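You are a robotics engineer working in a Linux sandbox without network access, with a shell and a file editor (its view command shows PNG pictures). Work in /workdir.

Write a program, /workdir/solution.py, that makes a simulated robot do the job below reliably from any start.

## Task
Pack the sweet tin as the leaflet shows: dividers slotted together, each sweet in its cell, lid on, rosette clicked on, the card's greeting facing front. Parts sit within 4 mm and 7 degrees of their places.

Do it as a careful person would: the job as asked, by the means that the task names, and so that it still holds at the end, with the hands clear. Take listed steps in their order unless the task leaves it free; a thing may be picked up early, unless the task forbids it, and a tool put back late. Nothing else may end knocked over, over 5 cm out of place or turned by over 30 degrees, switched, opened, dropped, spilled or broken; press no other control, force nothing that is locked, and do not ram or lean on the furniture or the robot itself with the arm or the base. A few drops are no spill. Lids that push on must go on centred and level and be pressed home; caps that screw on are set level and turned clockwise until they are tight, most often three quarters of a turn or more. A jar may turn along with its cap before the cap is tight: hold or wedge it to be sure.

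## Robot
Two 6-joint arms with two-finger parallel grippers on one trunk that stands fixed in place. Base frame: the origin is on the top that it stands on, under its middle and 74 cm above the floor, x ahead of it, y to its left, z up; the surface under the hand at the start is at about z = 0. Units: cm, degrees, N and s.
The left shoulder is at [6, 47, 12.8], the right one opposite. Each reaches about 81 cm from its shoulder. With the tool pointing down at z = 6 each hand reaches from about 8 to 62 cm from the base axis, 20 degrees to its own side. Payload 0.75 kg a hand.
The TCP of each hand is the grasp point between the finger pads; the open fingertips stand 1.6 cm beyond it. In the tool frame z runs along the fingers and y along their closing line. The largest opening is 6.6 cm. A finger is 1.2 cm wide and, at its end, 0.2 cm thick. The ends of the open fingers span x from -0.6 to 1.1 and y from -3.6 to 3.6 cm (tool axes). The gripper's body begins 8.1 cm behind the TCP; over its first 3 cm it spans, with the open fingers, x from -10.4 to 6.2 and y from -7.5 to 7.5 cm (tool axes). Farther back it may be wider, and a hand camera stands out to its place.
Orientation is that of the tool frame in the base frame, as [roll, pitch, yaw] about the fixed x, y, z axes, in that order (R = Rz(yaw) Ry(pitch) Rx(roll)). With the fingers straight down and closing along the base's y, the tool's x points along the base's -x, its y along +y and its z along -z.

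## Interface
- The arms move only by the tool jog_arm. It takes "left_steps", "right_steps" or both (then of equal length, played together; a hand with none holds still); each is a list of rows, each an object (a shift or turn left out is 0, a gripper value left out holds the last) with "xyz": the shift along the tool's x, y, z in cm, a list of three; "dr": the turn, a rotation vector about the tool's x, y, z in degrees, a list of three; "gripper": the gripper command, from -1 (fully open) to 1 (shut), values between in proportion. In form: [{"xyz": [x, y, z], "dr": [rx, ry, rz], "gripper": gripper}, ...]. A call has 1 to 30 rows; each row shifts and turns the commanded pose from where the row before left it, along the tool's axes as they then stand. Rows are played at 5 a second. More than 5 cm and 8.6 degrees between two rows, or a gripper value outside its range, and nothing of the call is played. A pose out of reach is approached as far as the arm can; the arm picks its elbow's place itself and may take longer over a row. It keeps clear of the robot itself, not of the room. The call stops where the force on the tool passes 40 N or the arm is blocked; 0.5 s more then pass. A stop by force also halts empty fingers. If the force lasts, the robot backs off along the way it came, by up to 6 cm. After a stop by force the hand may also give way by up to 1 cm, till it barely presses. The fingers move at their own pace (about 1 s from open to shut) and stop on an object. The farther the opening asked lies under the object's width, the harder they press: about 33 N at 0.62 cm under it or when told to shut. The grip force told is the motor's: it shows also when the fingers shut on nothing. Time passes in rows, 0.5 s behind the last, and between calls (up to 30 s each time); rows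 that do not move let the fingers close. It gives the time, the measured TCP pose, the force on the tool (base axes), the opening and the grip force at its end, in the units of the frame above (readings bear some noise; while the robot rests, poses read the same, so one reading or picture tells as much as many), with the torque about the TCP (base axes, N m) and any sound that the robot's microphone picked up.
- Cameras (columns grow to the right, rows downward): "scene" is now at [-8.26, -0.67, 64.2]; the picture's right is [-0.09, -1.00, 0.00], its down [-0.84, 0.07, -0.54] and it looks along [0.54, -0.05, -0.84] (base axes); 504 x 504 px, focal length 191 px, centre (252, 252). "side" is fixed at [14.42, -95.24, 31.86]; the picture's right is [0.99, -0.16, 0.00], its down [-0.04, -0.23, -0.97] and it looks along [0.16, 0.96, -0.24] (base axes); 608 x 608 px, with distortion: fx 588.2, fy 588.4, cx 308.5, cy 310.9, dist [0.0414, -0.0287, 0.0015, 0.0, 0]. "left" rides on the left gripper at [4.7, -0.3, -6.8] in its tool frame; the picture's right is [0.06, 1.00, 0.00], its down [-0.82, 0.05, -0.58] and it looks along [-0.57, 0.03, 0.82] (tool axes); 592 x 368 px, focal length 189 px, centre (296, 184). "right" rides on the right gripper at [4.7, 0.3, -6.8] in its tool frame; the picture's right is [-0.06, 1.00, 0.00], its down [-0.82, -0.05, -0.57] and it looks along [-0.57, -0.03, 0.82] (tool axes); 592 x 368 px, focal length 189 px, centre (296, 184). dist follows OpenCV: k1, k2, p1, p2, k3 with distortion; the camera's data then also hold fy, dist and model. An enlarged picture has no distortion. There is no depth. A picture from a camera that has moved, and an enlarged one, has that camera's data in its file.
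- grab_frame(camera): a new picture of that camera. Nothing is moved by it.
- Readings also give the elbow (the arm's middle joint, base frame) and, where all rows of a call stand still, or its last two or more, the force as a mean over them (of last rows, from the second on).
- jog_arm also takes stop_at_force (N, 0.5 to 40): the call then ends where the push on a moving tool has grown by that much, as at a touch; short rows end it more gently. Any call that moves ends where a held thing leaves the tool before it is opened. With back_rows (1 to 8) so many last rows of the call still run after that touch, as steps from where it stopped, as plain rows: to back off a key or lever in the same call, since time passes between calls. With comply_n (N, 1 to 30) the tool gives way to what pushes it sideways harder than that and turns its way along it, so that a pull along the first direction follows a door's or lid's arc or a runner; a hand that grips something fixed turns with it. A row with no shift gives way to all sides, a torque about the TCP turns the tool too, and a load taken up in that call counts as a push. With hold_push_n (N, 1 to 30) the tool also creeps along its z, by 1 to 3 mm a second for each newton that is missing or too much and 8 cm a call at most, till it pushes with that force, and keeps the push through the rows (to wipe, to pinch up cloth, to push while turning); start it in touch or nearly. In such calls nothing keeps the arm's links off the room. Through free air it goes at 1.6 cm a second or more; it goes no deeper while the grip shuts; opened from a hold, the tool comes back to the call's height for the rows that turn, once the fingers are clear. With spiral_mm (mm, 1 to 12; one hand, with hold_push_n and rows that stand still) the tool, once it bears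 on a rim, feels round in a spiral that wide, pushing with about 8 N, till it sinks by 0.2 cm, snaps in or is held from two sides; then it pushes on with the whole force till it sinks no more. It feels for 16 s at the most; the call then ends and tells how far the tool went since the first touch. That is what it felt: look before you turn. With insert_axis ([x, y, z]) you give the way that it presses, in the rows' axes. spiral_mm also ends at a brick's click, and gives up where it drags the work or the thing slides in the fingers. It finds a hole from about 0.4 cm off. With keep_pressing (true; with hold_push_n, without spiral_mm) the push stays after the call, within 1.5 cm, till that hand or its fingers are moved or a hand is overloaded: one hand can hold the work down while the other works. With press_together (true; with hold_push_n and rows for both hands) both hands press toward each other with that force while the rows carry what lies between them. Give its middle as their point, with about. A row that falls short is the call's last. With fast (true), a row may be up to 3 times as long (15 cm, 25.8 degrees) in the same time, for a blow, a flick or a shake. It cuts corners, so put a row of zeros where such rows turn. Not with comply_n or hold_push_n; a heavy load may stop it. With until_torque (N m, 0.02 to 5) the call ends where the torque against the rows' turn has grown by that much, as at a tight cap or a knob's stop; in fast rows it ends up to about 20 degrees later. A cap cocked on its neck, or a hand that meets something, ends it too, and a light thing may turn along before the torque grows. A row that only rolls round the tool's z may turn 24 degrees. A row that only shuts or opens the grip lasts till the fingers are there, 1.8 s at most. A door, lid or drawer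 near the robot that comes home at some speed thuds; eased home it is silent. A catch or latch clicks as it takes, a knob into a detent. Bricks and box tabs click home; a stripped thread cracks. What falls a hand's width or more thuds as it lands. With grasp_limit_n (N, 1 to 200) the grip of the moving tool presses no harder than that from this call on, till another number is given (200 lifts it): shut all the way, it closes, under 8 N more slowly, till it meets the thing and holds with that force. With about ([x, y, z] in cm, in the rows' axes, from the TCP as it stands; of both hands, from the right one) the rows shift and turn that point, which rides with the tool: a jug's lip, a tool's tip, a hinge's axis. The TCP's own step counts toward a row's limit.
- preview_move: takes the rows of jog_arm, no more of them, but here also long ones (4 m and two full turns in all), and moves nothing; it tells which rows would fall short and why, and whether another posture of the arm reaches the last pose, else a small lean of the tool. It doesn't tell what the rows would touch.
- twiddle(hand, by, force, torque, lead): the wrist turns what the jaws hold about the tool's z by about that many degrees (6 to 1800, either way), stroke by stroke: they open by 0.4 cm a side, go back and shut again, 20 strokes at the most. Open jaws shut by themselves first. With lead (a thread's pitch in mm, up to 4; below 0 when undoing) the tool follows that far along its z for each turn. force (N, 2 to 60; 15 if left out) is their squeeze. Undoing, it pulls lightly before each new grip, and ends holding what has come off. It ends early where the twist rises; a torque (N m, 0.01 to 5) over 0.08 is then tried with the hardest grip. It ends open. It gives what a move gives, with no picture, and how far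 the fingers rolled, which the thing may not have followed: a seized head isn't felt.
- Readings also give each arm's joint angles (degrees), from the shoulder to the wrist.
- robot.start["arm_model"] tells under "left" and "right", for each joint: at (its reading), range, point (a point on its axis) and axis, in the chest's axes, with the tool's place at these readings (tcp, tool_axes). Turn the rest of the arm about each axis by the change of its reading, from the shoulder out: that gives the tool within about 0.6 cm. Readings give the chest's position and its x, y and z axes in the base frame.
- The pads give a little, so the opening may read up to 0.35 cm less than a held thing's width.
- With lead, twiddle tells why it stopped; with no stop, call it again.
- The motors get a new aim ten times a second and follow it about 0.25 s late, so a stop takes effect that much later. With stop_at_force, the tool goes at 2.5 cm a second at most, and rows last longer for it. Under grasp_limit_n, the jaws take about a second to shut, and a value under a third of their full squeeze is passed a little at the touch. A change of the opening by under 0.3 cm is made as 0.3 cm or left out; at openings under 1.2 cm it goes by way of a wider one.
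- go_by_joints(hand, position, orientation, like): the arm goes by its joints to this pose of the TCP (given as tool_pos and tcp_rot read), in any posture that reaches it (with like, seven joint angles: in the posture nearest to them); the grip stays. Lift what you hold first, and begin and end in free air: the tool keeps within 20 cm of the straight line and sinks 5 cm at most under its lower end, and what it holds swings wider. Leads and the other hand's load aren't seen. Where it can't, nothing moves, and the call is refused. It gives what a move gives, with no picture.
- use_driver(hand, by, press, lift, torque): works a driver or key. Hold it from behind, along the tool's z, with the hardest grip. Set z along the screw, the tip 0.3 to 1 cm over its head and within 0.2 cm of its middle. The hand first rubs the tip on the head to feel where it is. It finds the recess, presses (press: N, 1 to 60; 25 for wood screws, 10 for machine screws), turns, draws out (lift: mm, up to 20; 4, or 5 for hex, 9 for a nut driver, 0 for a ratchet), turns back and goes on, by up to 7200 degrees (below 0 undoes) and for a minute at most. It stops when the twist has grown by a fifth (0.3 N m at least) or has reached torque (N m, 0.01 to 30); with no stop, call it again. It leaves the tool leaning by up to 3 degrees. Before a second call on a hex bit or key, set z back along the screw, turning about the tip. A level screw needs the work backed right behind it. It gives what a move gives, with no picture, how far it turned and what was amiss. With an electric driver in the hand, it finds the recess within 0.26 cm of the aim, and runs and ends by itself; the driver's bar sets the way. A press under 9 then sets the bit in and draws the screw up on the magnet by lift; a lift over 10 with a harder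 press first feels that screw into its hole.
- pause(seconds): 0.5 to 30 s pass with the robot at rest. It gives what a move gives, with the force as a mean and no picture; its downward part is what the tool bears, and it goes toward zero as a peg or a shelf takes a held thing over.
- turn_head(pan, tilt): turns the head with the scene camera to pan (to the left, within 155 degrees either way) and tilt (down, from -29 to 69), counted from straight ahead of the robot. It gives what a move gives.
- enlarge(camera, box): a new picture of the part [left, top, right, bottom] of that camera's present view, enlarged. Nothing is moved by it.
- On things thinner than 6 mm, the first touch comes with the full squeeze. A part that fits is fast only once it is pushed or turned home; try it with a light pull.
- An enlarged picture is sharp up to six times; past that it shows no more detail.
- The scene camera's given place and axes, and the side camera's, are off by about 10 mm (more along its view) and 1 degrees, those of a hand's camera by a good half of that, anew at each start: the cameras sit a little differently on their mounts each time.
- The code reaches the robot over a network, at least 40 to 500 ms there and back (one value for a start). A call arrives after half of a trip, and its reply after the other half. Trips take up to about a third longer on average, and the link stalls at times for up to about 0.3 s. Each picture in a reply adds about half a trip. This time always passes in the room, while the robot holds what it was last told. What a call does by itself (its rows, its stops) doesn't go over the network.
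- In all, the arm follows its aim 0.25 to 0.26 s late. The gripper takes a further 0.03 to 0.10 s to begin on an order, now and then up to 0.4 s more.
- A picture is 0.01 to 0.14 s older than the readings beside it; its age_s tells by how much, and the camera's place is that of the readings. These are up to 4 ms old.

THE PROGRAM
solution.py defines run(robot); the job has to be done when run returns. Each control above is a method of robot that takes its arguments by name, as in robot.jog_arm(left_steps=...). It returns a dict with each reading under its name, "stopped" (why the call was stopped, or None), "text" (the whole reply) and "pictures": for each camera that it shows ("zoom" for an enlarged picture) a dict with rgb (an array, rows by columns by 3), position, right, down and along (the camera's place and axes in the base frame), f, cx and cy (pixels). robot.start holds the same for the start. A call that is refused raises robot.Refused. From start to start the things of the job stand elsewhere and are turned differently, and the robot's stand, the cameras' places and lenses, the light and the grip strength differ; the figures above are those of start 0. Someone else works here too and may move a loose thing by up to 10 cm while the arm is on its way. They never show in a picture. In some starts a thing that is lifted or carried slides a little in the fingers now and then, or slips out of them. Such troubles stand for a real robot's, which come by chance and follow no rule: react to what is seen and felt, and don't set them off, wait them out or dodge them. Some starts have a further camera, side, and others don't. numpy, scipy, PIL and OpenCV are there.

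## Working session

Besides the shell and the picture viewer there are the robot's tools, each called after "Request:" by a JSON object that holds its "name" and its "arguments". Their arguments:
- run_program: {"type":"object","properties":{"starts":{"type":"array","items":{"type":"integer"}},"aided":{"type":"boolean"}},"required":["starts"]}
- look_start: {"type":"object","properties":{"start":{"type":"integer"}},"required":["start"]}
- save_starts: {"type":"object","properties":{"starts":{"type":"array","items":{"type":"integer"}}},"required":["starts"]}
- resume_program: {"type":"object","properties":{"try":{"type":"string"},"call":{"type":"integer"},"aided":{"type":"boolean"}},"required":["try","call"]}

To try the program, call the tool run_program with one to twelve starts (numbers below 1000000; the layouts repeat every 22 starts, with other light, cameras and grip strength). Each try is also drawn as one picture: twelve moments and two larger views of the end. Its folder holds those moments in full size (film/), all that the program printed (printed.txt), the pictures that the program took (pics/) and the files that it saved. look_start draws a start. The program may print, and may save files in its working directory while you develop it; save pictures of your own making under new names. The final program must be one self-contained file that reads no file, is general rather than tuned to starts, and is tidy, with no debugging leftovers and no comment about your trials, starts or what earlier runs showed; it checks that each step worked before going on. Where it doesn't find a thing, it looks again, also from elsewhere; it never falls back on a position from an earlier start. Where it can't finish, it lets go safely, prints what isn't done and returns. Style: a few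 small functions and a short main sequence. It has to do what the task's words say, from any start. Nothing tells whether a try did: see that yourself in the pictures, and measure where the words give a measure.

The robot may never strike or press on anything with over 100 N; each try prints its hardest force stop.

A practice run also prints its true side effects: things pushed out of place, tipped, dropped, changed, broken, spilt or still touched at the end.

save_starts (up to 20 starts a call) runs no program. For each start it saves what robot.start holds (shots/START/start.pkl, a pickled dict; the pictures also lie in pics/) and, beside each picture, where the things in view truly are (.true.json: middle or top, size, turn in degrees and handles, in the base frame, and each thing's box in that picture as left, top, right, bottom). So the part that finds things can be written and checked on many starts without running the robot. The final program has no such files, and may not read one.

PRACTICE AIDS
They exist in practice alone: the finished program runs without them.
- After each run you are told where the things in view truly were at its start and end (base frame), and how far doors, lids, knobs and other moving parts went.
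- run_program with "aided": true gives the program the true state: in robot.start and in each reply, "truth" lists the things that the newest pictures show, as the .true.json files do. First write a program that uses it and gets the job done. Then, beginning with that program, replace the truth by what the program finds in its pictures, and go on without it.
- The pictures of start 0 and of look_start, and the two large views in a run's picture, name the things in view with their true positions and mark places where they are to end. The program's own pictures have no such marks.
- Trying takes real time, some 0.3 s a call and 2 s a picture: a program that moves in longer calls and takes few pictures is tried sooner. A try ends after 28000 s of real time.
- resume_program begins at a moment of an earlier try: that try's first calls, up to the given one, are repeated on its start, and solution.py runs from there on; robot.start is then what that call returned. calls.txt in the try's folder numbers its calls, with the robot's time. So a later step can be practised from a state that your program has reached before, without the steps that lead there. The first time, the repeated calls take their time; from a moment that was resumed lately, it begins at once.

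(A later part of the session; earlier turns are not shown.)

```bash
cd /workdir; cat src/f_bench.py
```

```text
# ---------------------------------------------------------------- the bench

TABLE = (29, 2), (27, 52)
HEAD_POSES = [(0, 58), (18, 66), (-18, 50)]
TOUR = [(14, 26, 0), (33, 26, 0), (30, 8, -150), (18, 12, -80)]


def apart(thing, A, B):
    """How far any corner of the thing moves between two poses."""
    corners = box(*np.outer(thing.extent, [-0.5, 0.5]) * thing.oblong, [0, thing.height])
    return norm(apply(A, corners) - apply(B, corners), axis=1).max()


def those(kind, things):
    return [(thing, T) for thing, T in things if isinstance(thing, kind)]


class Bench:
    """The robot, its last survey of the table, and the tin with what has gone into it."""

    def __init__(self, robot):
        self.robot, self.scene = robot, Camera(robot)
        self.arms = Arm(robot, 'left'), Arm(robot, 'right')
        self.tiles, self.views, self.loose, self.tried = [], [], {}, []
        self.tin, self.ready, self.packed, self.errand = None, False, [], None

    @property
    def closed(self):
        return any(thing is LID for thing, _ in self.packed)

    def contents(self, tin=None):
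        return [(thing, (self.tin if tin is None else tin) @ place) for thing, place in self.packed]

    def looks(self, tin, others=()):
        """What the tin is known by just now, and the bodies that hide parts of that."""
        if self.closed:
            return CLOSED_TIN, bodies([*others, *those(Rosette, self.contents(tin))])
        shell = GlazedTin if those(Lid, others) else Tin
        return shell(Grid(those(Divider, self.packed))), bodies([*others, *those(Sweet, self.contents(tin))])

    def park(self, but=None):
        for arm in self.arms:
            if arm is not but:
                arm.park()

    def survey(self):
        """Pictures the table from the head in enlarged tiles, with the arms out of the way."""
        self.park()
        self.scene.look()
        self.tiles = [self.scene.zoom(box([x, x + 29], [y, y + 38], [0, 4])) for x in (2, 29) for y in (-53, -17, 19)]
        self.views, self.loose = self.tiles, {}

    def tour(self):
        """Pictures the table from elsewhere: from each hand in turn, held high over it."""
        self.views = []
        for arm in self.arms:
            self.park(but=arm)
            arm.grip(FULL_OPENING)
            for T in filter(arm.reaches, [hand(x, y * arm.sign, 17, yaw * arm.sign, 15) for x, y, yaw in TOUR]):
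                arm.travel(T, 14)
                self.views.append(arm.camera.look())

    def nearest(self, point):
        """Those of the last pictures of the table that were taken nearest to a point."""
        least = min((norm(view.place[:3, 3] - point) for view in self.views if view.takes_in(point)), default=np.inf)
        return [view for view in self.views if norm(view.place[:3, 3] - point) < 1.3 * least]

    def find(self, thing):
        """Where such things stand free, going by the last pictures of the table."""
        if thing not in self.loose:
            if not self.views:
                self.survey()
            self.loose[thing] = []
            self.seek(thing)
        return self.loose[thing]

    def seek(self, thing, lift=0., slant=0.):
        """Notes such things that stand on the table or, with lift (cm), that have come to lie on the tin."""
        spread = (1, 1, 0.2 + slant / 6, slant, slant, 8 * thing.oblong)
        avoid = [] if lift else [(self.tin, np.add(LID.extent, 1))]
        enough = 0.8 if self.views is self.tiles and not lift else 0.7
        for guess in search(self.views, thing, *TABLE, avoid, most=10, lift=lift):
            views = self.nearest(guess[:3, 3])
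            fit = Fit(views, thing, guess, spread, 1.2)
            if thing.label is not None:
                fit = Fit(views, thing, right_way_round(views, thing, fit.pose), spread, 0.4)
            barred = self.encloses(fit.pose) if lift else self.holds(fit.pose) or self.doubts(thing, fit.pose)
            if (fit.quality > enough and thing.stands(views, fit.pose) and not barred
                    and all(norm((fit.pose - T)[:2, 3]) > 2 for T in self.loose[thing])):
                self.loose[thing].append(fit.pose)

    def doubts(self, thing, T):
        """Whether a sweet that, from the head, seems to stand at T has twice been reached for in vain."""
        vain = sum(norm((tool - T)[:2, 3]) < 2 for tool in self.tried)
        return isinstance(thing, Sweet) and self.views is self.tiles and vain > 1

    def clutter(self):
        """The points of the table between the trays that something other than the tin covers."""
        points, _ = colour_map([], None, (25, 0), (18, 24), 0, 0.2)
        rgb = np.max([view.colours(view.pixels(points)) for view in self.tiles], 0)
        tint = cv2.blur(rgb / (rgb[..., 1:2] + 1), (3, 3))
        own = np.min([TIN.beyond(apply(inv(self.tin), points - [behind, 0, 0])) for behind in (0, 2.5)], 0) < 0.2
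        taken = (abs(tint - np.median(tint[~own], 0)).max(-1) > 0.08) & ~own
        return points[cv2.morphologyEx(taken.astype(np.uint8), cv2.MORPH_OPEN, np.ones((5, 5))) > 0]

    def wariness(self, T):
        """A cost for taking hold at the tool pose T where much the same has been tried in this step."""
        return 0.3 * sum(norm(twist(inv(tool) @ T) / [2, 2, 1, 8, 8, 25]) < 1 for tool in self.tried)

    def holds(self, T):
        """Whether the pose T lies in or over the tin."""
        return TIN.beyond((inv(self.tin) @ T)[:3, 3]) < 0

    def encloses(self, T):
        """Whether the pose T lies under the lid of the closed tin."""
        return self.closed and self.holds(T) and T[2, 3] < LID.seat + 0.4

    def opening(self, thing, T):
        """How wide the fingers open round the thing at T: inside the tin, no wider than need be."""
        return thing.width + thing.release if self.holds(T) else thing.opening

    def locate_tin(self):
        """Finds the tin with the head's camera and levels that camera by it; gives the picture."""
        self.park()
        for pan, tilt in HEAD_POSES:
            self.robot.turn_head(pan=pan, tilt=tilt)
            view = self.tin_in(self.scene.look())
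            if view:
                return view
        self.robot.turn_head(pan=HEAD_POSES[0][0], tilt=HEAD_POSES[0][1])
        raise Trouble('the tin is not to be seen')

    def tin_in(self, wide):
        for guess in search([wide], CLOSED_TIN if self.closed else TIN, *TABLE, cell=0.3, most=3):
            if self.tin is not None and abs(wrap(heading(guess) - heading(self.tin))) > 90:
                guess = guess @ pose(rz=180)
            if not self.packed:
                self.scene.balance(wide, guess)
            view, (shell, covers) = self.scene.zoom_on(TIN, guess, 3), self.looks(guess)
            fit = best_fit([view], shell, guess, FREE, 1.5, covers, enough=0.7, also=2 * box([-1, 0, 1], [-1, 0, 1], [0]))
            if fit.quality > 0.7:
                self.tin = on_table(fit.pose)
                self.scene.levelling = self.tin @ inv(fit.pose) @ self.scene.levelling
                view.place = self.tin @ inv(fit.pose) @ view.place
                return view
        return None

    def sight_tin(self, views, others=()):
        """The tin's pose as a hand's camera has it, with those other things before it."""
        shell, covers = self.looks(self.tin, others)
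        fit = Fit(views, shell, self.tin, (0.3, 0.3, 0.1, 0.3, 0.3, 0.7), 1., covers)
        if min(fit.shares) < 0.33:
            raise Trouble('the tin is not where it was')
        self.tin = on_table(fit.pose)
        return fit.pose


# ---------------------------------------------------------------- taking and putting

class Errand:
    """A thing's way from its source to its goal (in the tin's frame), the arm and its grasp on the thing."""

    def __init__(self, thing, source, goal, arm, grasp):
        self.thing, self.source, self.goal, self.arm, self.grasp = thing, source, goal, arm, grasp
        self.arrived = False


def crowding(tool, fingers, things):
    """A cost that grows as the fingers, with the tool at that pose, come near those things."""
    gap = min(thing.distance(apply(inv(T) @ tool, fingers)).min() for thing, T in things)
    return 15 * max(0, 0.35 - gap) ** 2


def plan(bench, thing, sources, place):
    """The easiest errand from one of the sources to the place in the tin."""
    inside = [(TIN, bench.tin), *bench.contents()]
    around = inside + [(sweet, T) for sweet in SWEETS.values() if isinstance(thing, Sweet) for T in bench.find(sweet)]

    def rank(arm, grasp, poses, things):
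        ranked = []
        for T in poses:
            cost = arm.effort(raised(T @ grasp, thing.heights[0])) + bench.wariness(T @ grasp)
            if cost < 100:
                near = [(other, P) for other, P in things if other is TIN or 1 < norm((P - T)[:2, 3]) < 14]
                ranked.append((cost + crowding(T @ grasp, sweeps[bench.opening(thing, T)], near), T))
        return sorted(ranked, key=lambda entry: entry[0])[:3]

    sweeps = {opening: Fingers(opening).sweep(thing.width) for opening in (thing.opening, thing.width + thing.release)}
    options = []
    for arm in bench.arms:
        for grasp in thing.grasps:
            picks = rank(arm, grasp, [T @ pose(rz=turn) for T in sources for turn in thing.turns], around)
            puts = rank(arm, grasp, [bench.tin @ place @ pose(rz=turn) for turn in thing.turns], inside)
            slant_and_height = norm(grasp[:2, 2]) + 2 * apply(grasp, PADS)[2]
            options += [(a + b + slant_and_height, arm, T, grasp, P) for a, T in picks for b, P in puts]
    for cost, arm, T, grasp, P in sorted(options, key=lambda option: option[0])[:60]:
        bench.park(but=arm)
        arm.grip(bench.opening(thing, T))
        if all(arm.reaches(raised(Q @ grasp, thing.heights[0]), Q @ grasp) for Q in (T, P)):
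            print('plan', thing.name, arm.side, round(cost, 2), twist(T), twist(P), twist(pose(ry=180) @ grasp)[3:])  #D
            bench.tried.append(T @ grasp)
            return Errand(thing, T, inv(bench.tin) @ P, arm, grasp)
    raise Trouble('no hand can bring the %s to its place' % thing.name if sources else 'no %s is to be seen' % thing.name)


def centred(thing, held):
    """The pose in the hand that a thing takes on as the pads close on it."""
    if thing.width == thing.extent[1] and thing.oblong:
        twisted = np.degrees(np.cross(held[:3, 1] * np.sign(held[1, 1]), [0, 1, 0]))
        held = pose(*PADS, *twisted) @ inv(pose(*PADS)) @ held
    return pose(y=-held[1, 3]) @ held


def take(bench, arm, thing, T, grasp):
    """Steers the hand down to the thing by sight and grips it."""
    bench.park(but=arm)
    arm.grip(bench.opening(thing, T))
    in_tin = inv(bench.tin) @ T

    def sight(T, slack=1.5, sag=0.3):
        if thing.lookout is not None and bench.holds(T):
            return bench.sight_tin([arm.camera.look()], [(thing, T)]) @ in_tin
        fit = best_fit(arm.camera.study(thing, T), thing, T, (1, 1, sag, 0, 0, 4 * thing.oblong), slack)
        if fit.quality < 0.6 or fit.seen < 20 or bench.encloses(fit.pose):
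            raise Trouble('the %s is not where it was' % thing.name)
        return fit.pose

    clear = max(thing.height, bench.holds(T) * TIN.height - T[2, 3]) - apply(grasp, [0, 0, 1.6])[2] + 0.7
    arm.travel(raised(T @ grasp, clear + 2.5), 9)
    for height in (clear, 0):
        for _ in range(4):
            before, T = T, sight(T)
            if height or apart(thing, before, T) < 0.4:
                break
            arm.move(raised(T @ grasp, clear), 2., 0.15)
        arm.move(raised(T @ grasp, height), 2. if height else 0.7, 0.15)
    T = sight(T, 0.6, 0.03 if thing is CARD else 0.3)
    if norm((T @ grasp - arm.tool)[:3, 3]) > 0.8:
        raise Trouble('the %s is not between the fingers' % thing.name)
    width = arm.grip(0, thing.squeeze)
    print('took', thing.name, width, twist(inv(T @ grasp) @ arm.tool).round(2))  #D
    if not thing.width - 0.4 < width < thing.width + 0.3:
        raise Trouble('the fingers did not close on the %s' % thing.name)
    arm.load = centred(thing, inv(arm.tool) @ T)


def let_go(arm, thing):
    """Opens the fingers clear of the thing and draws them up."""
    arm.load = None
    arm.grip(min(max(arm.opening, thing.width - 0.2) + thing.release, FULL_OPENING))
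    arm.rise(4.)


def carry(bench, errand):
    """Draws the thing up from where it stood and brings it over its goal."""
    arm, thing = errand.arm, errand.thing
    top = max(T[2, 3] + other.height for other, T in [(CARD, pose(z=TRAY)), *bench.contents()])
    overs = [raised(bench.tin @ errand.goal, thing.heights[0] + up) @ inv(arm.load) for up in (0.4, 1, 1.6)]
    arm.rise(2., 0.7)
    arm.travel(max(overs, key=lambda T: T[2, 3] - arm.effort(T)), top + 2 + (arm.tool - arm.tool @ arm.load)[2, 3])


def sight_load(arm, thing, views, covers):
    """How the thing sits in the hand; as before, if that is not to be made out."""
    fit = best_fit(views, thing, arm.tool @ arm.load, thing.play, 0.8, covers, apply(inv(arm.load), PADS), 0.6)
    return inv(arm.tool) @ fit.pose if fit.quality > 0.4 and fit.seen > 40 else arm.load


def line_up(bench, errand, nudge):
    """Lowers the held thing in stages, lining it up by sight at each; gives its goal in the room.

    A divider is measured only above the rim, as the walls shade its ends farther down."""
    arm, thing, stage = errand.arm, errand.thing, 0
    for _ in range(12):
        views = arm.camera.study(thing, arm.tool @ arm.load)
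        tin = bench.sight_tin(views[:1], [(thing, arm.tool @ arm.load)])
        if stage == 0 or not isinstance(thing, Divider):
            arm.load = sight_load(arm, thing, views, bodies(bench.contents(tin)) * thing.blends_in)
        goal = tin @ errand.goal @ pose(*nudge)
        print('stage', stage, 'miss', twist(inv(raised(goal, thing.heights[stage])) @ arm.tool @ arm.load), 'held', twist(pose(ry=180) @ arm.load))  #D
        stage += apart(thing, arm.tool @ arm.load, raised(goal, thing.heights[stage])) < 2 * thing.tolerance
        if stage == len(thing.heights):
            return goal
        arm.move(raised(goal, thing.heights[stage]) @ inv(arm.load), 0.6, 0.7 * thing.tolerance)
    raise Trouble('the %s does not line up' % thing.name)


def goes_in(errand, goal):
    """Lowers the lined-up thing the rest of the way and presses a tight fit home; False if it catches on something."""
    arm, thing = errand.arm, errand.thing
    top, bottom = thing.heights[-1], thing.drop
    for height in np.linspace(top, bottom, int((top - bottom) / 1.7) + 2)[1:]:
        T = raised(goal, height) @ inv(arm.load)
        arm.move(T, 0.6)
        print('down', twist(inv(goal) @ arm.tool @ arm.load), arm.reply[arm.side + '_ft_force'])  #D
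        if not thing.pushes and (arm.tool - T)[2, 3] > (0.5 if height > bottom else thing.last_bit):
            return False
        if not thing.pushes and norm((arm.tool - T)[:3, 3]) > thing.tolerance:
            arm.move(T, 0.6, 0.7 * thing.tolerance, 3)
    for force in thing.pushes:
        arm.press(force)
        print('pressed', force, twist(inv(goal) @ arm.tool @ arm.load), arm.heard)  #D
        if (arm.tool @ arm.load - goal)[2, 3] > 0.4:
            return False
        if thing.sound in arm.heard:
            break
    return True


def press_on_top(arm, thing, T):
    """Presses the thing at T home with the ends of the shut fingers."""
    top = T @ pinch(0, thing.height + 0.5, heading(inv(T) @ arm.tool @ pose(rz=90)) - 90)
    arm.grip(0)
    arm.move(raised(top, 1.5), 1., 0.1)
    arm.press(30)
    arm.rise(4.)


def put(bench, errand):
    """Sets the held thing in its place and lets go; what has not clicked yet is pressed from above."""
    arm, thing = errand.arm, errand.thing
    carry(bench, errand)
    errand.arrived, arm.heard = True, ''
    for nudge in thing.nudges:
        if goes_in(errand, line_up(bench, errand, nudge)):
            break
        arm.rise(2.5, 0.7)
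    else:
        raise Trouble('the %s does not go in' % thing.name)
    let_go(arm, thing)
    for _ in range(2):
        if thing.sound not in arm.heard:
            press_on_top(arm, thing, bench.tin @ errand.goal)


def inspect(bench, errand):
    """The pose in the tin's frame at which the thing has come to rest; None if it is not by its goal."""
    arm, thing, goal = errand.arm, errand.thing, bench.tin @ errand.goal
    if thing.lookout is None:
        lookout = raised(goal @ errand.grasp, 5.)
    else:
        lookout = min((goal @ pose(rz=turn) @ thing.lookout for turn in (0, 180)), key=arm.effort)
        arm.grip(FULL_OPENING)
    if norm(twist(inv(lookout) @ arm.tool)) > 4:
        arm.move(arm.drawn_in(lookout))
    views = arm.camera.study(thing, goal)
    tin = bench.tin if thing is LID else bench.sight_tin(views[:1], [(thing, goal)])
    covers = bodies(bench.contents(tin)) * thing.blends_in
    fit = best_fit(views, thing, tin @ errand.goal, thing.rest, 1., covers, also=thing.hitches)
    print('inspect', thing.name, round(fit.quality, 2), fit.shares, twist(inv(tin @ errand.goal) @ fit.pose))  #D
    found = right_way_round(views, thing, fit.pose) if thing is CARD else fit.pose
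    plain = max(fit.shares) > 0.4 if thing.oblong else fit.quality > 0.5
    return inv(tin) @ found if plain and (found - goal)[2, 3] > -0.8 and thing.stands(views, found) else None
```

```bash
cd /workdir; cat src/d_things.py; cat src/a_geometry.py; cat src/e_cameras.py
```

```text
# ---------------------------------------------------------------- the things of the job

TRAY, PADS = 0.4, np.array([0.41, 0, 1.1])


def blend(rgb, *mixes, margin=2):
    """A score that is above zero for a colour where all these mixes of red, green and blue are."""
    return ((rgb @ np.transpose(mixes).astype(np.float32)).min(-1) - margin) / (rgb.sum(-1) + 30)


def pinch(x, z, yaw=0., tilt=0., roll=0.):
    """The tool's pose when the ends of its pads pinch at that place on a thing."""
    return pose(x, 0, z, rz=yaw) @ pose(rx=roll) @ hand(0, 0, 0, 0, tilt) @ pose(*-PADS)


class Thing:
    """Colour and shape of a thing, in a frame at the middle of its underside with x along it."""
    rest_height, oblong, squeeze, details, blends_in, roughness = 0., True, 200, (), True, 0.05
    label, label_side, lookout, leeway, plainness = None, (0, -1, 0), None, 0.33, 1.
    fittings, hitches, perches, pushes, drop, last_bit, sound = (), (), (), (), 0., 0.5, ''
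    nudges = [(0, 0), (0, 0.2), (0, -0.2)]

    def shows(self, points, eye):
        """Which points of the silhouette can be told by colour."""
        return np.ones(len(points), bool)

    def stands(self, views, T):
        """Whether the thing, with its silhouette at T, is upright."""
        return True

    def ends(self, inner, outer):
        """How plainly the thing ends between these colours, taken in steps outward across its edge."""
        inner, outer = self.colour(inner), self.colour(outer)
        return np.where((inner > 0) & (outer < 0), inner - outer, 0)

    def footprint(self, points):
        """Where, seen from above, the thing's colour is to be and where not."""
        return abs(self.beyond(points) + 0.15) < 0.3, abs(abs(self.beyond(points)) - 1.6) < 0.4

    def beyond(self, points):
        """How far points lie outside the thing's outline, seen from above."""
        return (abs(points[..., :2]) - np.divide(self.extent, 2)).max(-1)

    def distance(self, points):
        beside, above = self.beyond(points), points[..., 2] - self.height
        return np.where((beside > 0) & (above > 0), np.hypot(beside, above), np.maximum(beside, above))


class Fingers(Thing):
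    def __init__(self, opening):
        self.opening = opening

    @staticmethod
    def colour(rgb):
        return np.minimum(62 - rgb.max(-1), 3 * (15 - np.ptp(rgb, axis=-1))) / (rgb.max(-1) + 40)

    def parts(self, eye):
        blade = np.array([[1.517, 1.639, -1.6], [0.901, 0.18, 1.6], [0.901, 0, 1.61], [-0.082, 0, 1.59],
                          [-1.545, 0.4, -2.4]]) + [0, self.opening / 2, 0]
        return [blade, blade * [1, -1, 1]]

    def shows(self, points, eye):
        return points[:, 2] > -1.5

    def sweep(self, width):
        """Points along the edges of both fingers, from their ends up, as they close to that width."""
        return np.vstack([box([-0.08 - 0.33 * up, 0.9 + 0.19 * up],
                              np.outer([-0.5, 0.5], np.linspace(width, self.opening + 0.36 + 0.92 * up, 5)).ravel(), [1.6 - up])
                          for up in np.arange(0, 4, 0.15)])


class Tin(Thing):
    name, extent, height, floor, wall, map_height = 'tin', (22.6, 17.1), 4.57, 0.6, 0.29, 4.4
    width, opening, release = wall, 2., 1.7
    label = box(np.arange(-4, 4, 0.1), [-extent[1] / 2], np.arange(1.2, 3.8, 0.1))

    def __init__(self, *fittings):
        self.fittings = fittings

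    @staticmethod
    def colour(rgb):
        return blend(rgb, (1, -1.1, 0), (1, 0, -1.4))

    @staticmethod
    def ink(rgb):
        return blend(rgb, (0, 0.75, -1), (1, -1, 0))

    def parts(self, eye):
        (x, y), walls = np.divide(self.extent, 2), []
        for s in (-1, 1):
            walls += [box([s * x, s * (x - self.wall)], [-y, y], [self.floor * (s * eye[0] < x), self.height]),
                      box([-x, x], [s * y, s * (y - self.wall)], [self.floor * (s * eye[1] < y), self.height])]
        return walls

    def shows(self, points, eye):
        across = (abs(points[:, :2]) - np.divide(self.extent, 2)).argmax(1)
        steep = abs(eye - points)[range(len(points)), across] > 0.33 * norm(eye - points, axis=1)
        return (points[:, 2] > self.height - 0.3) | (points[:, 2] > 0.1) & steep

    def distance(self, points):
        return np.maximum(super().distance(points), -self.wall - self.beyond(points))


class GlazedTin(Tin):
    """The tin as it shows through the lid's window."""
    name = 'tin under the lid'

    @staticmethod
    def colour(rgb):
        return blend(rgb, (1, -0.97, 0), (0, -0.78, 1))

    def shows(self, points, eye):
        return (points[:, 2] > self.height - 0.3) & (self.beyond(points) > -0.1)


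class Divider(Thing):
    height, rest_height, map_height = 2.4, TRAY, 2.
    width, opening, release, last_bit = 0.2, 1.8, 1.1, 0.85
    turns, play, heights = (0, 180), (0.3, 0.03, 0.02, 0.1, 0.3, 0.2), (4.4, 3.)
    hitches = [(0, 0, 1.2), (0, 0, 2.3), (0, 0, 1.1, 0, 6), (0, 0, 1.1, 0, -6), (0, 0, 2, 0, 11), (0, 0, 2, 0, -11)]
    lookout, rest, tolerance = hand(0, -1.6, 7.5, 90, -15), (0.1, 0.02, 0.5, 0, 1.5, 0.1), 0.12

    def __init__(self, name, length):
        self.name, self.extent = name, (length, 0.2)
        self.details = [box([s * length / 2 - 2, s * length / 2 + 2], [-1, 1], [0, 3.5]) for s in (-1, 1)]
        self.grasps = [pinch(4.2 - length / 2, 1.9, 0, tilt) for tilt in (0, 10, 20, -10)]

    @staticmethod
    def colour(rgb):
        return blend(rgb, (0, 0.76, -1), (1, -0.92, 0), (-1, 1.85, -1))

    def parts(self, eye):
        x = self.extent[0] / 2
        return [np.vstack([box([-x, x], [-0.1, 0.1], [0.2, 2.2]), box([0.2 - x, x - 0.2], [-0.1, 0.1], [0, 2.4])])]

    def footprint(self, points):
        beyond, beside = abs(points[..., 0]) - self.extent[0] / 2, abs(points[..., 1])
        return ((beyond < 0) & (beside < 0.25),
                (beyond < 0) & (abs(beside - 1.75) < 0.15) | (abs(beyond - 1.4) < 0.6) & (beside < 1.5))


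class Grid(Thing):
    """The dividers that stand in the tin, known by their top edges."""
    colour = staticmethod(Divider.colour)

    def __init__(self, dividers):
        self.bodies = bodies(dividers)

    def parts(self, eye):
        return self.bodies

    def shows(self, points, eye):
        return points[:, 2] > Tin.floor + Divider.height - 0.05


class Lid(Thing):
    name, rest_height, map_height = 'lid', TRAY, 1.7
    turns, label, label_side = (0,), box(np.arange(-1.5, 1.6, 0.1), [6., 6.2, 6.4], [1.7, 2.]), (0, 0, 1)
    extent, rim, bar, plate, knob, height = (23.45, 17.95), 1.33, 0.33, 1.2, 3., 3.8
    slot, holder = 6.2, (1.8, 0.45, 2.4)
    width, opening, release, pushes, seat, leeway = 2.2, 4., 1.5, [28], 3.6, 1.
    play, heights, tolerance, perches = (0.1, 0.1, 0.1, 1, 1, 1), (3., 1.5), 0.1, (0, 2.5, 4.4)
    grasps, rest = [pinch(0, 2, yaw) for yaw in range(0, 360, 45)], (0.2, 0.2, 0.4, 1.5, 1.5, 0.5)

    @staticmethod
    def colour(rgb):
        glint = (rgb[..., :2].min(-1) - 220) / 300
        return np.maximum(blend(rgb, (0.36, 0.34, -1), (-1, 1.7, 0)), glint)

    @staticmethod
    def ink(rgb):
        return blend(rgb, (0.3, 0.3, -1))

    def shows(self, points, eye):
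        return abs(self.beyond(points) + 0.7) > 0.6

    def distance(self, points):
        knob = np.maximum(norm(points[..., :2], axis=-1) - 1.1, points[..., 2] - self.knob)
        return np.minimum(knob, (abs(points - [0, self.slot, 0]) - self.holder).max(-1))

    def parts(self, eye):
        (x, y), bars = np.divide(self.extent, 2), []
        for s in (-1, 1):
            bars += [box([s * x, s * (x - self.bar)], [-y, y], [self.rim * (s * eye[0] < x), self.rim]),
                     box([-x, x], [s * y, s * (y - self.bar)], [self.rim * (s * eye[1] < y), self.rim])]
        return bars + [rings((1.1, self.plate), (1.1, self.knob - 0.1), (1., self.knob)),
                       rings((0.3, self.knob), (0.3, self.height - 0.1), (0.2, self.height)),
                       box(*np.outer(self.holder[:2], [-1, 1]), [self.plate, self.holder[2]]) + [0, self.slot, 0]]


class ClosedTin(Lid):
    """The tin with its lid on, known by that lid."""
    name, rest_height, map_height = 'closed tin', 0., Lid.seat + Lid.rim

    def parts(self, eye):
        return [part + [0, 0, self.seat] for part in super().parts(eye)]


class Round(Thing):
    """A thing turned about its upright axis, given by pairs of radius and height."""
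    oblong, turns, rest_height = False, range(0, 360, 15), TRAY

    def __init__(self, name, profile, mixes):
        self.name, self.profile, self.mixes = name, np.array(profile), mixes
        self.extent, self.height = (2 * self.profile[:, 0].max(),) * 2, self.profile[-1, 1]
        self.map_height = 0.8 * self.height + TRAY

    def colour(self, rgb):
        return blend(rgb, *self.mixes)

    def parts(self, eye):
        return [rings(*self.profile)]

    def beyond(self, points):
        return norm(points[..., :2], axis=-1) - self.extent[0] / 2

    def footprint(self, points):
        return self.beyond(points) < -0.2, abs(self.beyond(points) - 1.1) < 0.4


class Sweet(Round):
    play, heights, tolerance, drop = (0.2, 0.03, 0.2, 0, 0, 0), (4.4, 1.), 0.15, 0.1
    width, opening, release, squeeze, blends_in = 3.5, 5., 0.6, 3, False
    grasps = [pinch(0, z, 0, tilt) for z in (2.6, 2.95) for tilt in (0, 10, 20, -10)]
    rest, middle, meridians, cup = (0.4, 0.4, 0.03, 0, 0, 0), 1.75, 16, [(0, 0.1), (1.52, 0.1), (1.88, 1.4)]
    details = [box([-2.4, 2.4], [-2.4, 2.4], [1.5, 3])]

    def __init__(self, name, profile, mixes, garnish):
        super().__init__(name, profile, mixes)
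        self.garnish = garnish

    def agreement(self, rgb):
        """How well colours go with the sweet itself, its garnish and its cup; walls may stand before it."""
        like, glare = self.colour(rgb) > 0, rgb.min(-1) > 215
        paper = (blend(rgb, *PAPER, margin=0) > 0) | glare
        own = like & ~glare & ~(paper & (rgb[..., 2] < 0.91 * rgb[..., 0]))
        wall = (TIN.colour(rgb) > 0) | (LONG.colour(rgb) > 0)
        return (np.select([own, like, wall], [1, 0.2, -0.25], -1), np.where(blend(rgb, *self.garnish) > 0, 8, -4 * like),
                np.select([paper & ~own, paper, like | wall], [0.45, -0.5, -0.7], -1))

    def skin(self):
        """Points all over the sweet, from its middle; their normals times their areas; their kinds: 0 for the
        sweet itself, 1 for the garnish and 2 for the paper cup; and 1 on its pleats, -1 on the edge of its foot."""
        line = np.vstack([self.cup, self.profile[self.profile[:, 1] > 1.4], [(0, self.height)]])
        run = np.r_[0, np.cumsum(norm(np.diff(line, axis=0), axis=1))]
        line = np.stack([np.interp(np.linspace(0, run[-1], 22), run, column) for column in line.T], 1)
        middles, steps = (line[1:] + line[:-1]) / 2, np.diff(line, axis=0)
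        points = rings(*middles, count=self.meridians) - [0, 0, self.middle]
        normals = rings(*steps[:, ::-1] * [1, -1] * middles[:, :1] * 2 * np.pi / self.meridians, count=self.meridians)
        kinds = np.where(middles[:, 1] < 1.45, 2, middles[:, 0] < 0.35)
        creases = np.where(norm(middles - self.cup[1], axis=1) < 0.2, -1, abs(middles[:, 1] - 0.72) < 0.52)
        return points, normals, kinds.repeat(self.meridians), creases.repeat(self.meridians)

    def stands(self, views, T):
        """An upright sweet shows its garnish on top, with its own colour round it."""
        top = apply(T, rings((0.15, self.height), (0.8, self.height - 0.15))).reshape(2, -1, 3)
        for garnish, around in (view.colours(view.pixels(top)) for view in views):
            own = np.median(around, 0)
            if np.mean(self.colour(around) > 0) > 0.7 and np.median(norm(garnish - own, axis=1)) > 0.2 * norm(own):
                return True
        return False

    def shows(self, points, eye):
        return points[:, 2] > 1.65

    def ends(self, inner, outer):
        step = norm(inner - outer, axis=-1) / (norm(inner, axis=-1) + 30)
        sharp = (self.colour(inner) > 0) & (step > np.where(self.colour(outer) < 0, 0.1, 0.3))
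        return step * sharp * (np.arange(sharp.shape[1]) < sharp.argmax(1)[:, None] + 7)


class Rosette(Round):
    play, heights, tolerance, drop = (0.1, 0.03, 0.1, 0, 0, 0), (2.5, 1.1), 0.08, 0.25
    width, opening, release, pushes, blends_in = 3.2, 4.8, 1.2, [5, 11], False
    nudges = [(0, 0), (0, 0), (0.12, 0), (-0.12, 0), (0, 0.12), (0, -0.12)]
    grasps = [pinch(0, 0.9, 0, tilt) for tilt in (0, 10, 20)]
    rest, roughness, sound, perches = (0.2, 0.2, 0.3, 0, 0, 0), 0.18, 'snap', [Lid.seat + Lid.plate - TRAY]
    details = [box([-2.4, 2.4], [-2.4, 2.4], [0, 2])]


class Card(Thing):
    name, extent, height, rest_height, map_height = 'card', (7., 0.2), 4.5, TRAY, 2.6
    width, opening, release, turns, plainness = 0.2, 1.4, 1.6, (0,), 0.8
    play, heights, tolerance, drop, leeway = (0.05, 0.03, 0.05, 0.2, 0.3, 0.4), (3., 1.6), 0.1, 0.1, 0.26
    grasps = [pose(rz=turn) @ pinch(x, 3.6, 0, tilt) for turn in (0, 180) for x, tilt in ((-1, 0), (1, 12), (2.5, 25))]
    lookout, rest, hitches = hand(0, -0.5, 7.5, 90, -15), (0.4, 0.05, 0.2, 0.3, 1, 0.5), [(0, 0, 1.2)]
    details = [box([-4.7, 4.7], [-1, 1], [0, 5])]
    label = box(np.arange(-3, 3, 0.1), [-0.1], np.arange(0.3, 3.8, 0.1))

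    @staticmethod
    def colour(rgb):
        glint = (rgb.min(-1) - 220) / 300
        return np.maximum(blend(rgb, (1, -0.905, 0), (0.1, -0.78, 1), (0.05, 0.86, -1), margin=0), glint)

    @staticmethod
    def ink(rgb):
        return blend(rgb, (1, -1.3, 0))

    def parts(self, eye):
        return [box(*np.outer(self.extent, [-0.5, 0.5]), [0, self.height])]

    def footprint(self, points):
        beyond, beside = abs(points[..., 0]) - self.extent[0] / 2, abs(points[..., 1])
        return (beyond < 0) & (beside < 0.5), abs(np.maximum(beyond, beside) - 2.2) < 0.4


BALL = [(1.75 * np.cos(a), 1.85 + 1.6 * np.sin(a)) for a in np.radians(np.arange(-20, 90, 15))]
DRUM = [(1.68, 1.2), (1.68, 2.9), (1.57, 3.12), (1.32, 3.22)]
PAPER = [(1, -0.94, 0), (-1, 1.2, 0), (0, 0.96, -1), (0, -0.7, 1)]
SWEETS = {'R': Sweet('carrot barfi', DRUM, [(-0.09, 1, -0.91), (0.36, -1, 0.64), (1, -1.3, 0)], PAPER),
          'Y': Sweet('besan laddoo', BALL, [(1, -0.77, -1), (-1, 1.7, 0), (0, 0.62, -1)], [(1, -1.15, 0), (0, -0.5, 1), (0, 0.9, -1)]),
          'G': Sweet('pista peda', DRUM, [(-1, 0.98, 0), (0, 0.68, -1)], [(0, -0.9, 1), (1, -0.88, 0), (-1, 1.1, 0)]),
          'W': Sweet('coconut laddoo', BALL, [(1, -0.91, 0), (0, 1.1, -1), (-0.75, 0, 1)], [(1, -1.5, 0), (0, -1, 1)])}
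ROSETTE = Rosette('rosette', [(1.62, 0), (1.62, 1.05), (1.52, 1.35), (0.4, 1.85)], [(1, -1.15, 0), (0, 0.7, -1)])
TIN, CLOSED_TIN, LID, CARD = Tin(), ClosedTin(), Lid(), Card()
LONG, SHORT = Divider('long divider', 21.8), Divider('short divider', 16.3)
FREE, ON_TABLE = (2, 2, 2, 5, 5, 5), (2, 2, 0, 0, 0, 5)
from contextlib import suppress
from itertools import product

import cv2
import numpy as np
from scipy.spatial.transform import Rotation

inv, norm = np.linalg.inv, np.linalg.norm


class Trouble(Exception):
    """A step did not work out."""


# ---------------------------------------------------------------- geometry (cm, degrees)

def pose(x=0., y=0., z=0., rx=0., ry=0., rz=0.):
    T = np.eye(4)
    T[:3, :3] = cv2.Rodrigues(np.radians([rx, ry, rz]).astype(float))[0]
    T[:3, 3] = x, y, z
    return T


def twist(T):
    return np.r_[T[:3, 3], Rotation.from_matrix(T[:3, :3]).as_rotvec(degrees=True)]


def frame(position, axes):
    return pose(*position, *Rotation.from_matrix(axes).as_rotvec(degrees=True))


def heading(T):
    return np.degrees(np.arctan2(T[1, 0], T[0, 0]))


def wrap(angle, period=360):
    return (angle + period / 2) % period - period / 2


def apply(T, points):
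    return np.asarray(points, float) @ T[:3, :3].T + T[:3, 3]


def raised(T, height):
    return pose(z=height) @ T


def hand(x, y, z, yaw=0., tilt=0.):
    """Fingers down, camera looking toward yaw; a tilt swings the fingers to the camera's side."""
    return pose(x, y, z, rz=yaw) @ pose(ry=180 + tilt)


def least_squares(residual, x, spread, scale, weights=1.):
    """Robust Gauss-Newton with a prior of that spread about zero; gives x and its information."""
    x = np.array(x, float)
    for _ in range(3):
        r = residual(x)
        J = np.stack([(residual(x + 1e-3 * e) - r) / 1e-3 for e in np.eye(len(x))], 1)
        weight = weights / (1 + (r / scale) ** 2) ** 2
        information = J.T @ (J * weight[:, None])
        x -= np.linalg.solve(information + np.diag(1 / spread ** 2), J.T @ (r * weight) + x / spread ** 2)
    return x, information


# ---------------------------------------------------------------- cameras and their calibration

class Camera:
    """The head's camera or, with arm, that hand's."""

    def __init__(self, robot, arm=None):
        self.robot, self.arm, self.name = robot, arm, arm.side if arm else 'scene'
        self.levelling, self.gains, self.samples, self.wide = np.eye(4), np.ones(3), [], None

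    def view(self, picture):
        if self.arm is None:
            return View(picture, self.levelling @ read_place(picture), self.gains)
        view = View(picture, self.arm.tool @ self.arm.mount, self.gains)
        view.robot_row = view.pixels(apply(self.arm.tool, box([1.2], [-3.5, 3.5], [1.7])))[:, 1].min()
        return view

    def look(self):
        self.wide = self.view(self.robot.grab_frame(camera=self.name)['pictures'][self.name])
        return self.wide

    def balance(self, view, tin):
        """Sets the colour gains by the cream floor of the empty tin, as this picture and earlier ones show it."""
        floor = apply(tin, box(np.arange(-8, 8, 0.5), np.arange(-5, 5, 0.5), [TIN.floor]))
        rgb = view.colours(view.pixels(floor[None]))[0] / view.gains
        rgb = rgb[(rgb.min(1) > 90) & (rgb.max(1) < 248)]
        self.samples += [gains for gains in [1.01, 1, 0.895] * rgb[:, 1:2] / rgb if abs(gains - 1).max() < 0.15]
        if len(self.samples) > 30:
            self.gains = np.median(self.samples, 0)

    def zoom(self, points):
        """An enlarged picture that takes in these points, as they lay in the last wide one."""
        pixels, size = self.wide.pixels(points), self.wide.size
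        low, high = np.clip(pixels.min(0), 0, size), np.clip(pixels.max(0), 0, size)
        span = np.round(size * np.clip(((high - low) / size).max(), 1 / 6, 0.9))
        corner = np.clip(np.round((low + high - span) / 2), 0, size - span)
        reply = self.robot.enlarge(camera=self.name, box=np.r_[corner, corner + span].astype(int).tolist())
        return self.view(reply['pictures']['zoom'])

    def study(self, thing, T):
        """A wide picture, and enlarged ones of the thing's fine parts."""
        return [self.look()] + [self.zoom(apply(T, detail)) for detail in thing.details]

    def zoom_on(self, thing, T, margin=2.):
        corners = np.vstack(thing.parts(np.zeros(3)))
        return self.zoom(apply(T, box(*np.c_[corners.min(0) - margin, corners.max(0) + margin])))


def best_fit(views, thing, guess, spread, slack=1., covers=(), pivot=(0, 0, 0), enough=0.85, also=()):
    """A fit from the guess or, if that is not good enough, the best from poses round it as well."""
    shifts, fits = 0.5 * slack * np.eye(3)[np.array(spread[:3]) > 0.12], []
    for shift in [np.zeros(3), *shifts, *-shifts, *also]:
        fits.append(Fit(views, thing, guess @ pose(*shift), spread, slack, covers, pivot))
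        if fits[-1].quality > enough and fits[-1].seen > 40:
            break
    return max(fits, key=lambda fit: fit.quality * min(fit.seen, 40) + (fit is fits[0]))


def on_table(T):
    return pose(T[0, 3], T[1, 3], rz=heading(T))


def fit_mount(arm, view):
    """How the camera sits on the hand, going by the outline of the fingers; None if that is not clear."""
    fit = best_fit([view], Fingers(arm.opening), view.place @ inv(MOUNTS[arm.side]), (0.5, 0.5, 0.5, 0.12, 0.12, 0.12), 1.1)
    return twist(inv(fit.pose) @ view.place @ inv(MOUNTS[arm.side])) if fit.quality > 0.85 else None


def fit_joint_offsets(arm, mount, tin, sightings):
    """Sets the arm's base and joint offsets so that it sees the tin where it is, from every posture."""

    def misses(x):
        arm.base = pose(*arm.shoulder) @ pose(x[0], x[1], x[2], rz=x[3]) @ pose(*-arm.shoulder)
        arm.offsets, arm.mount = np.r_[0, x[4:9]], pose(*x[9:]) @ pose(*mount) @ MOUNTS[arm.side]
        return np.concatenate([twist(inv(tin) @ arm.true_pose(q) @ arm.mount @ seen) / np.hypot(doubt, floor)
                               for q, seen, doubt in sightings])

    floor = np.array([0.05, 0.05, 0.05, 0.15, 0.15, 0.15])
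    spread = np.array([1.5, 1.5, 0.15, 2, 1.5, 1.5, 3, 2, 2, 0.04, 0.04, 0.04, 0.15, 0.15, 0.15])
    x = least_squares(misses, np.zeros(15), spread, 1e3)[0]
    return misses(least_squares(misses, x, spread, 4.)[0])
```

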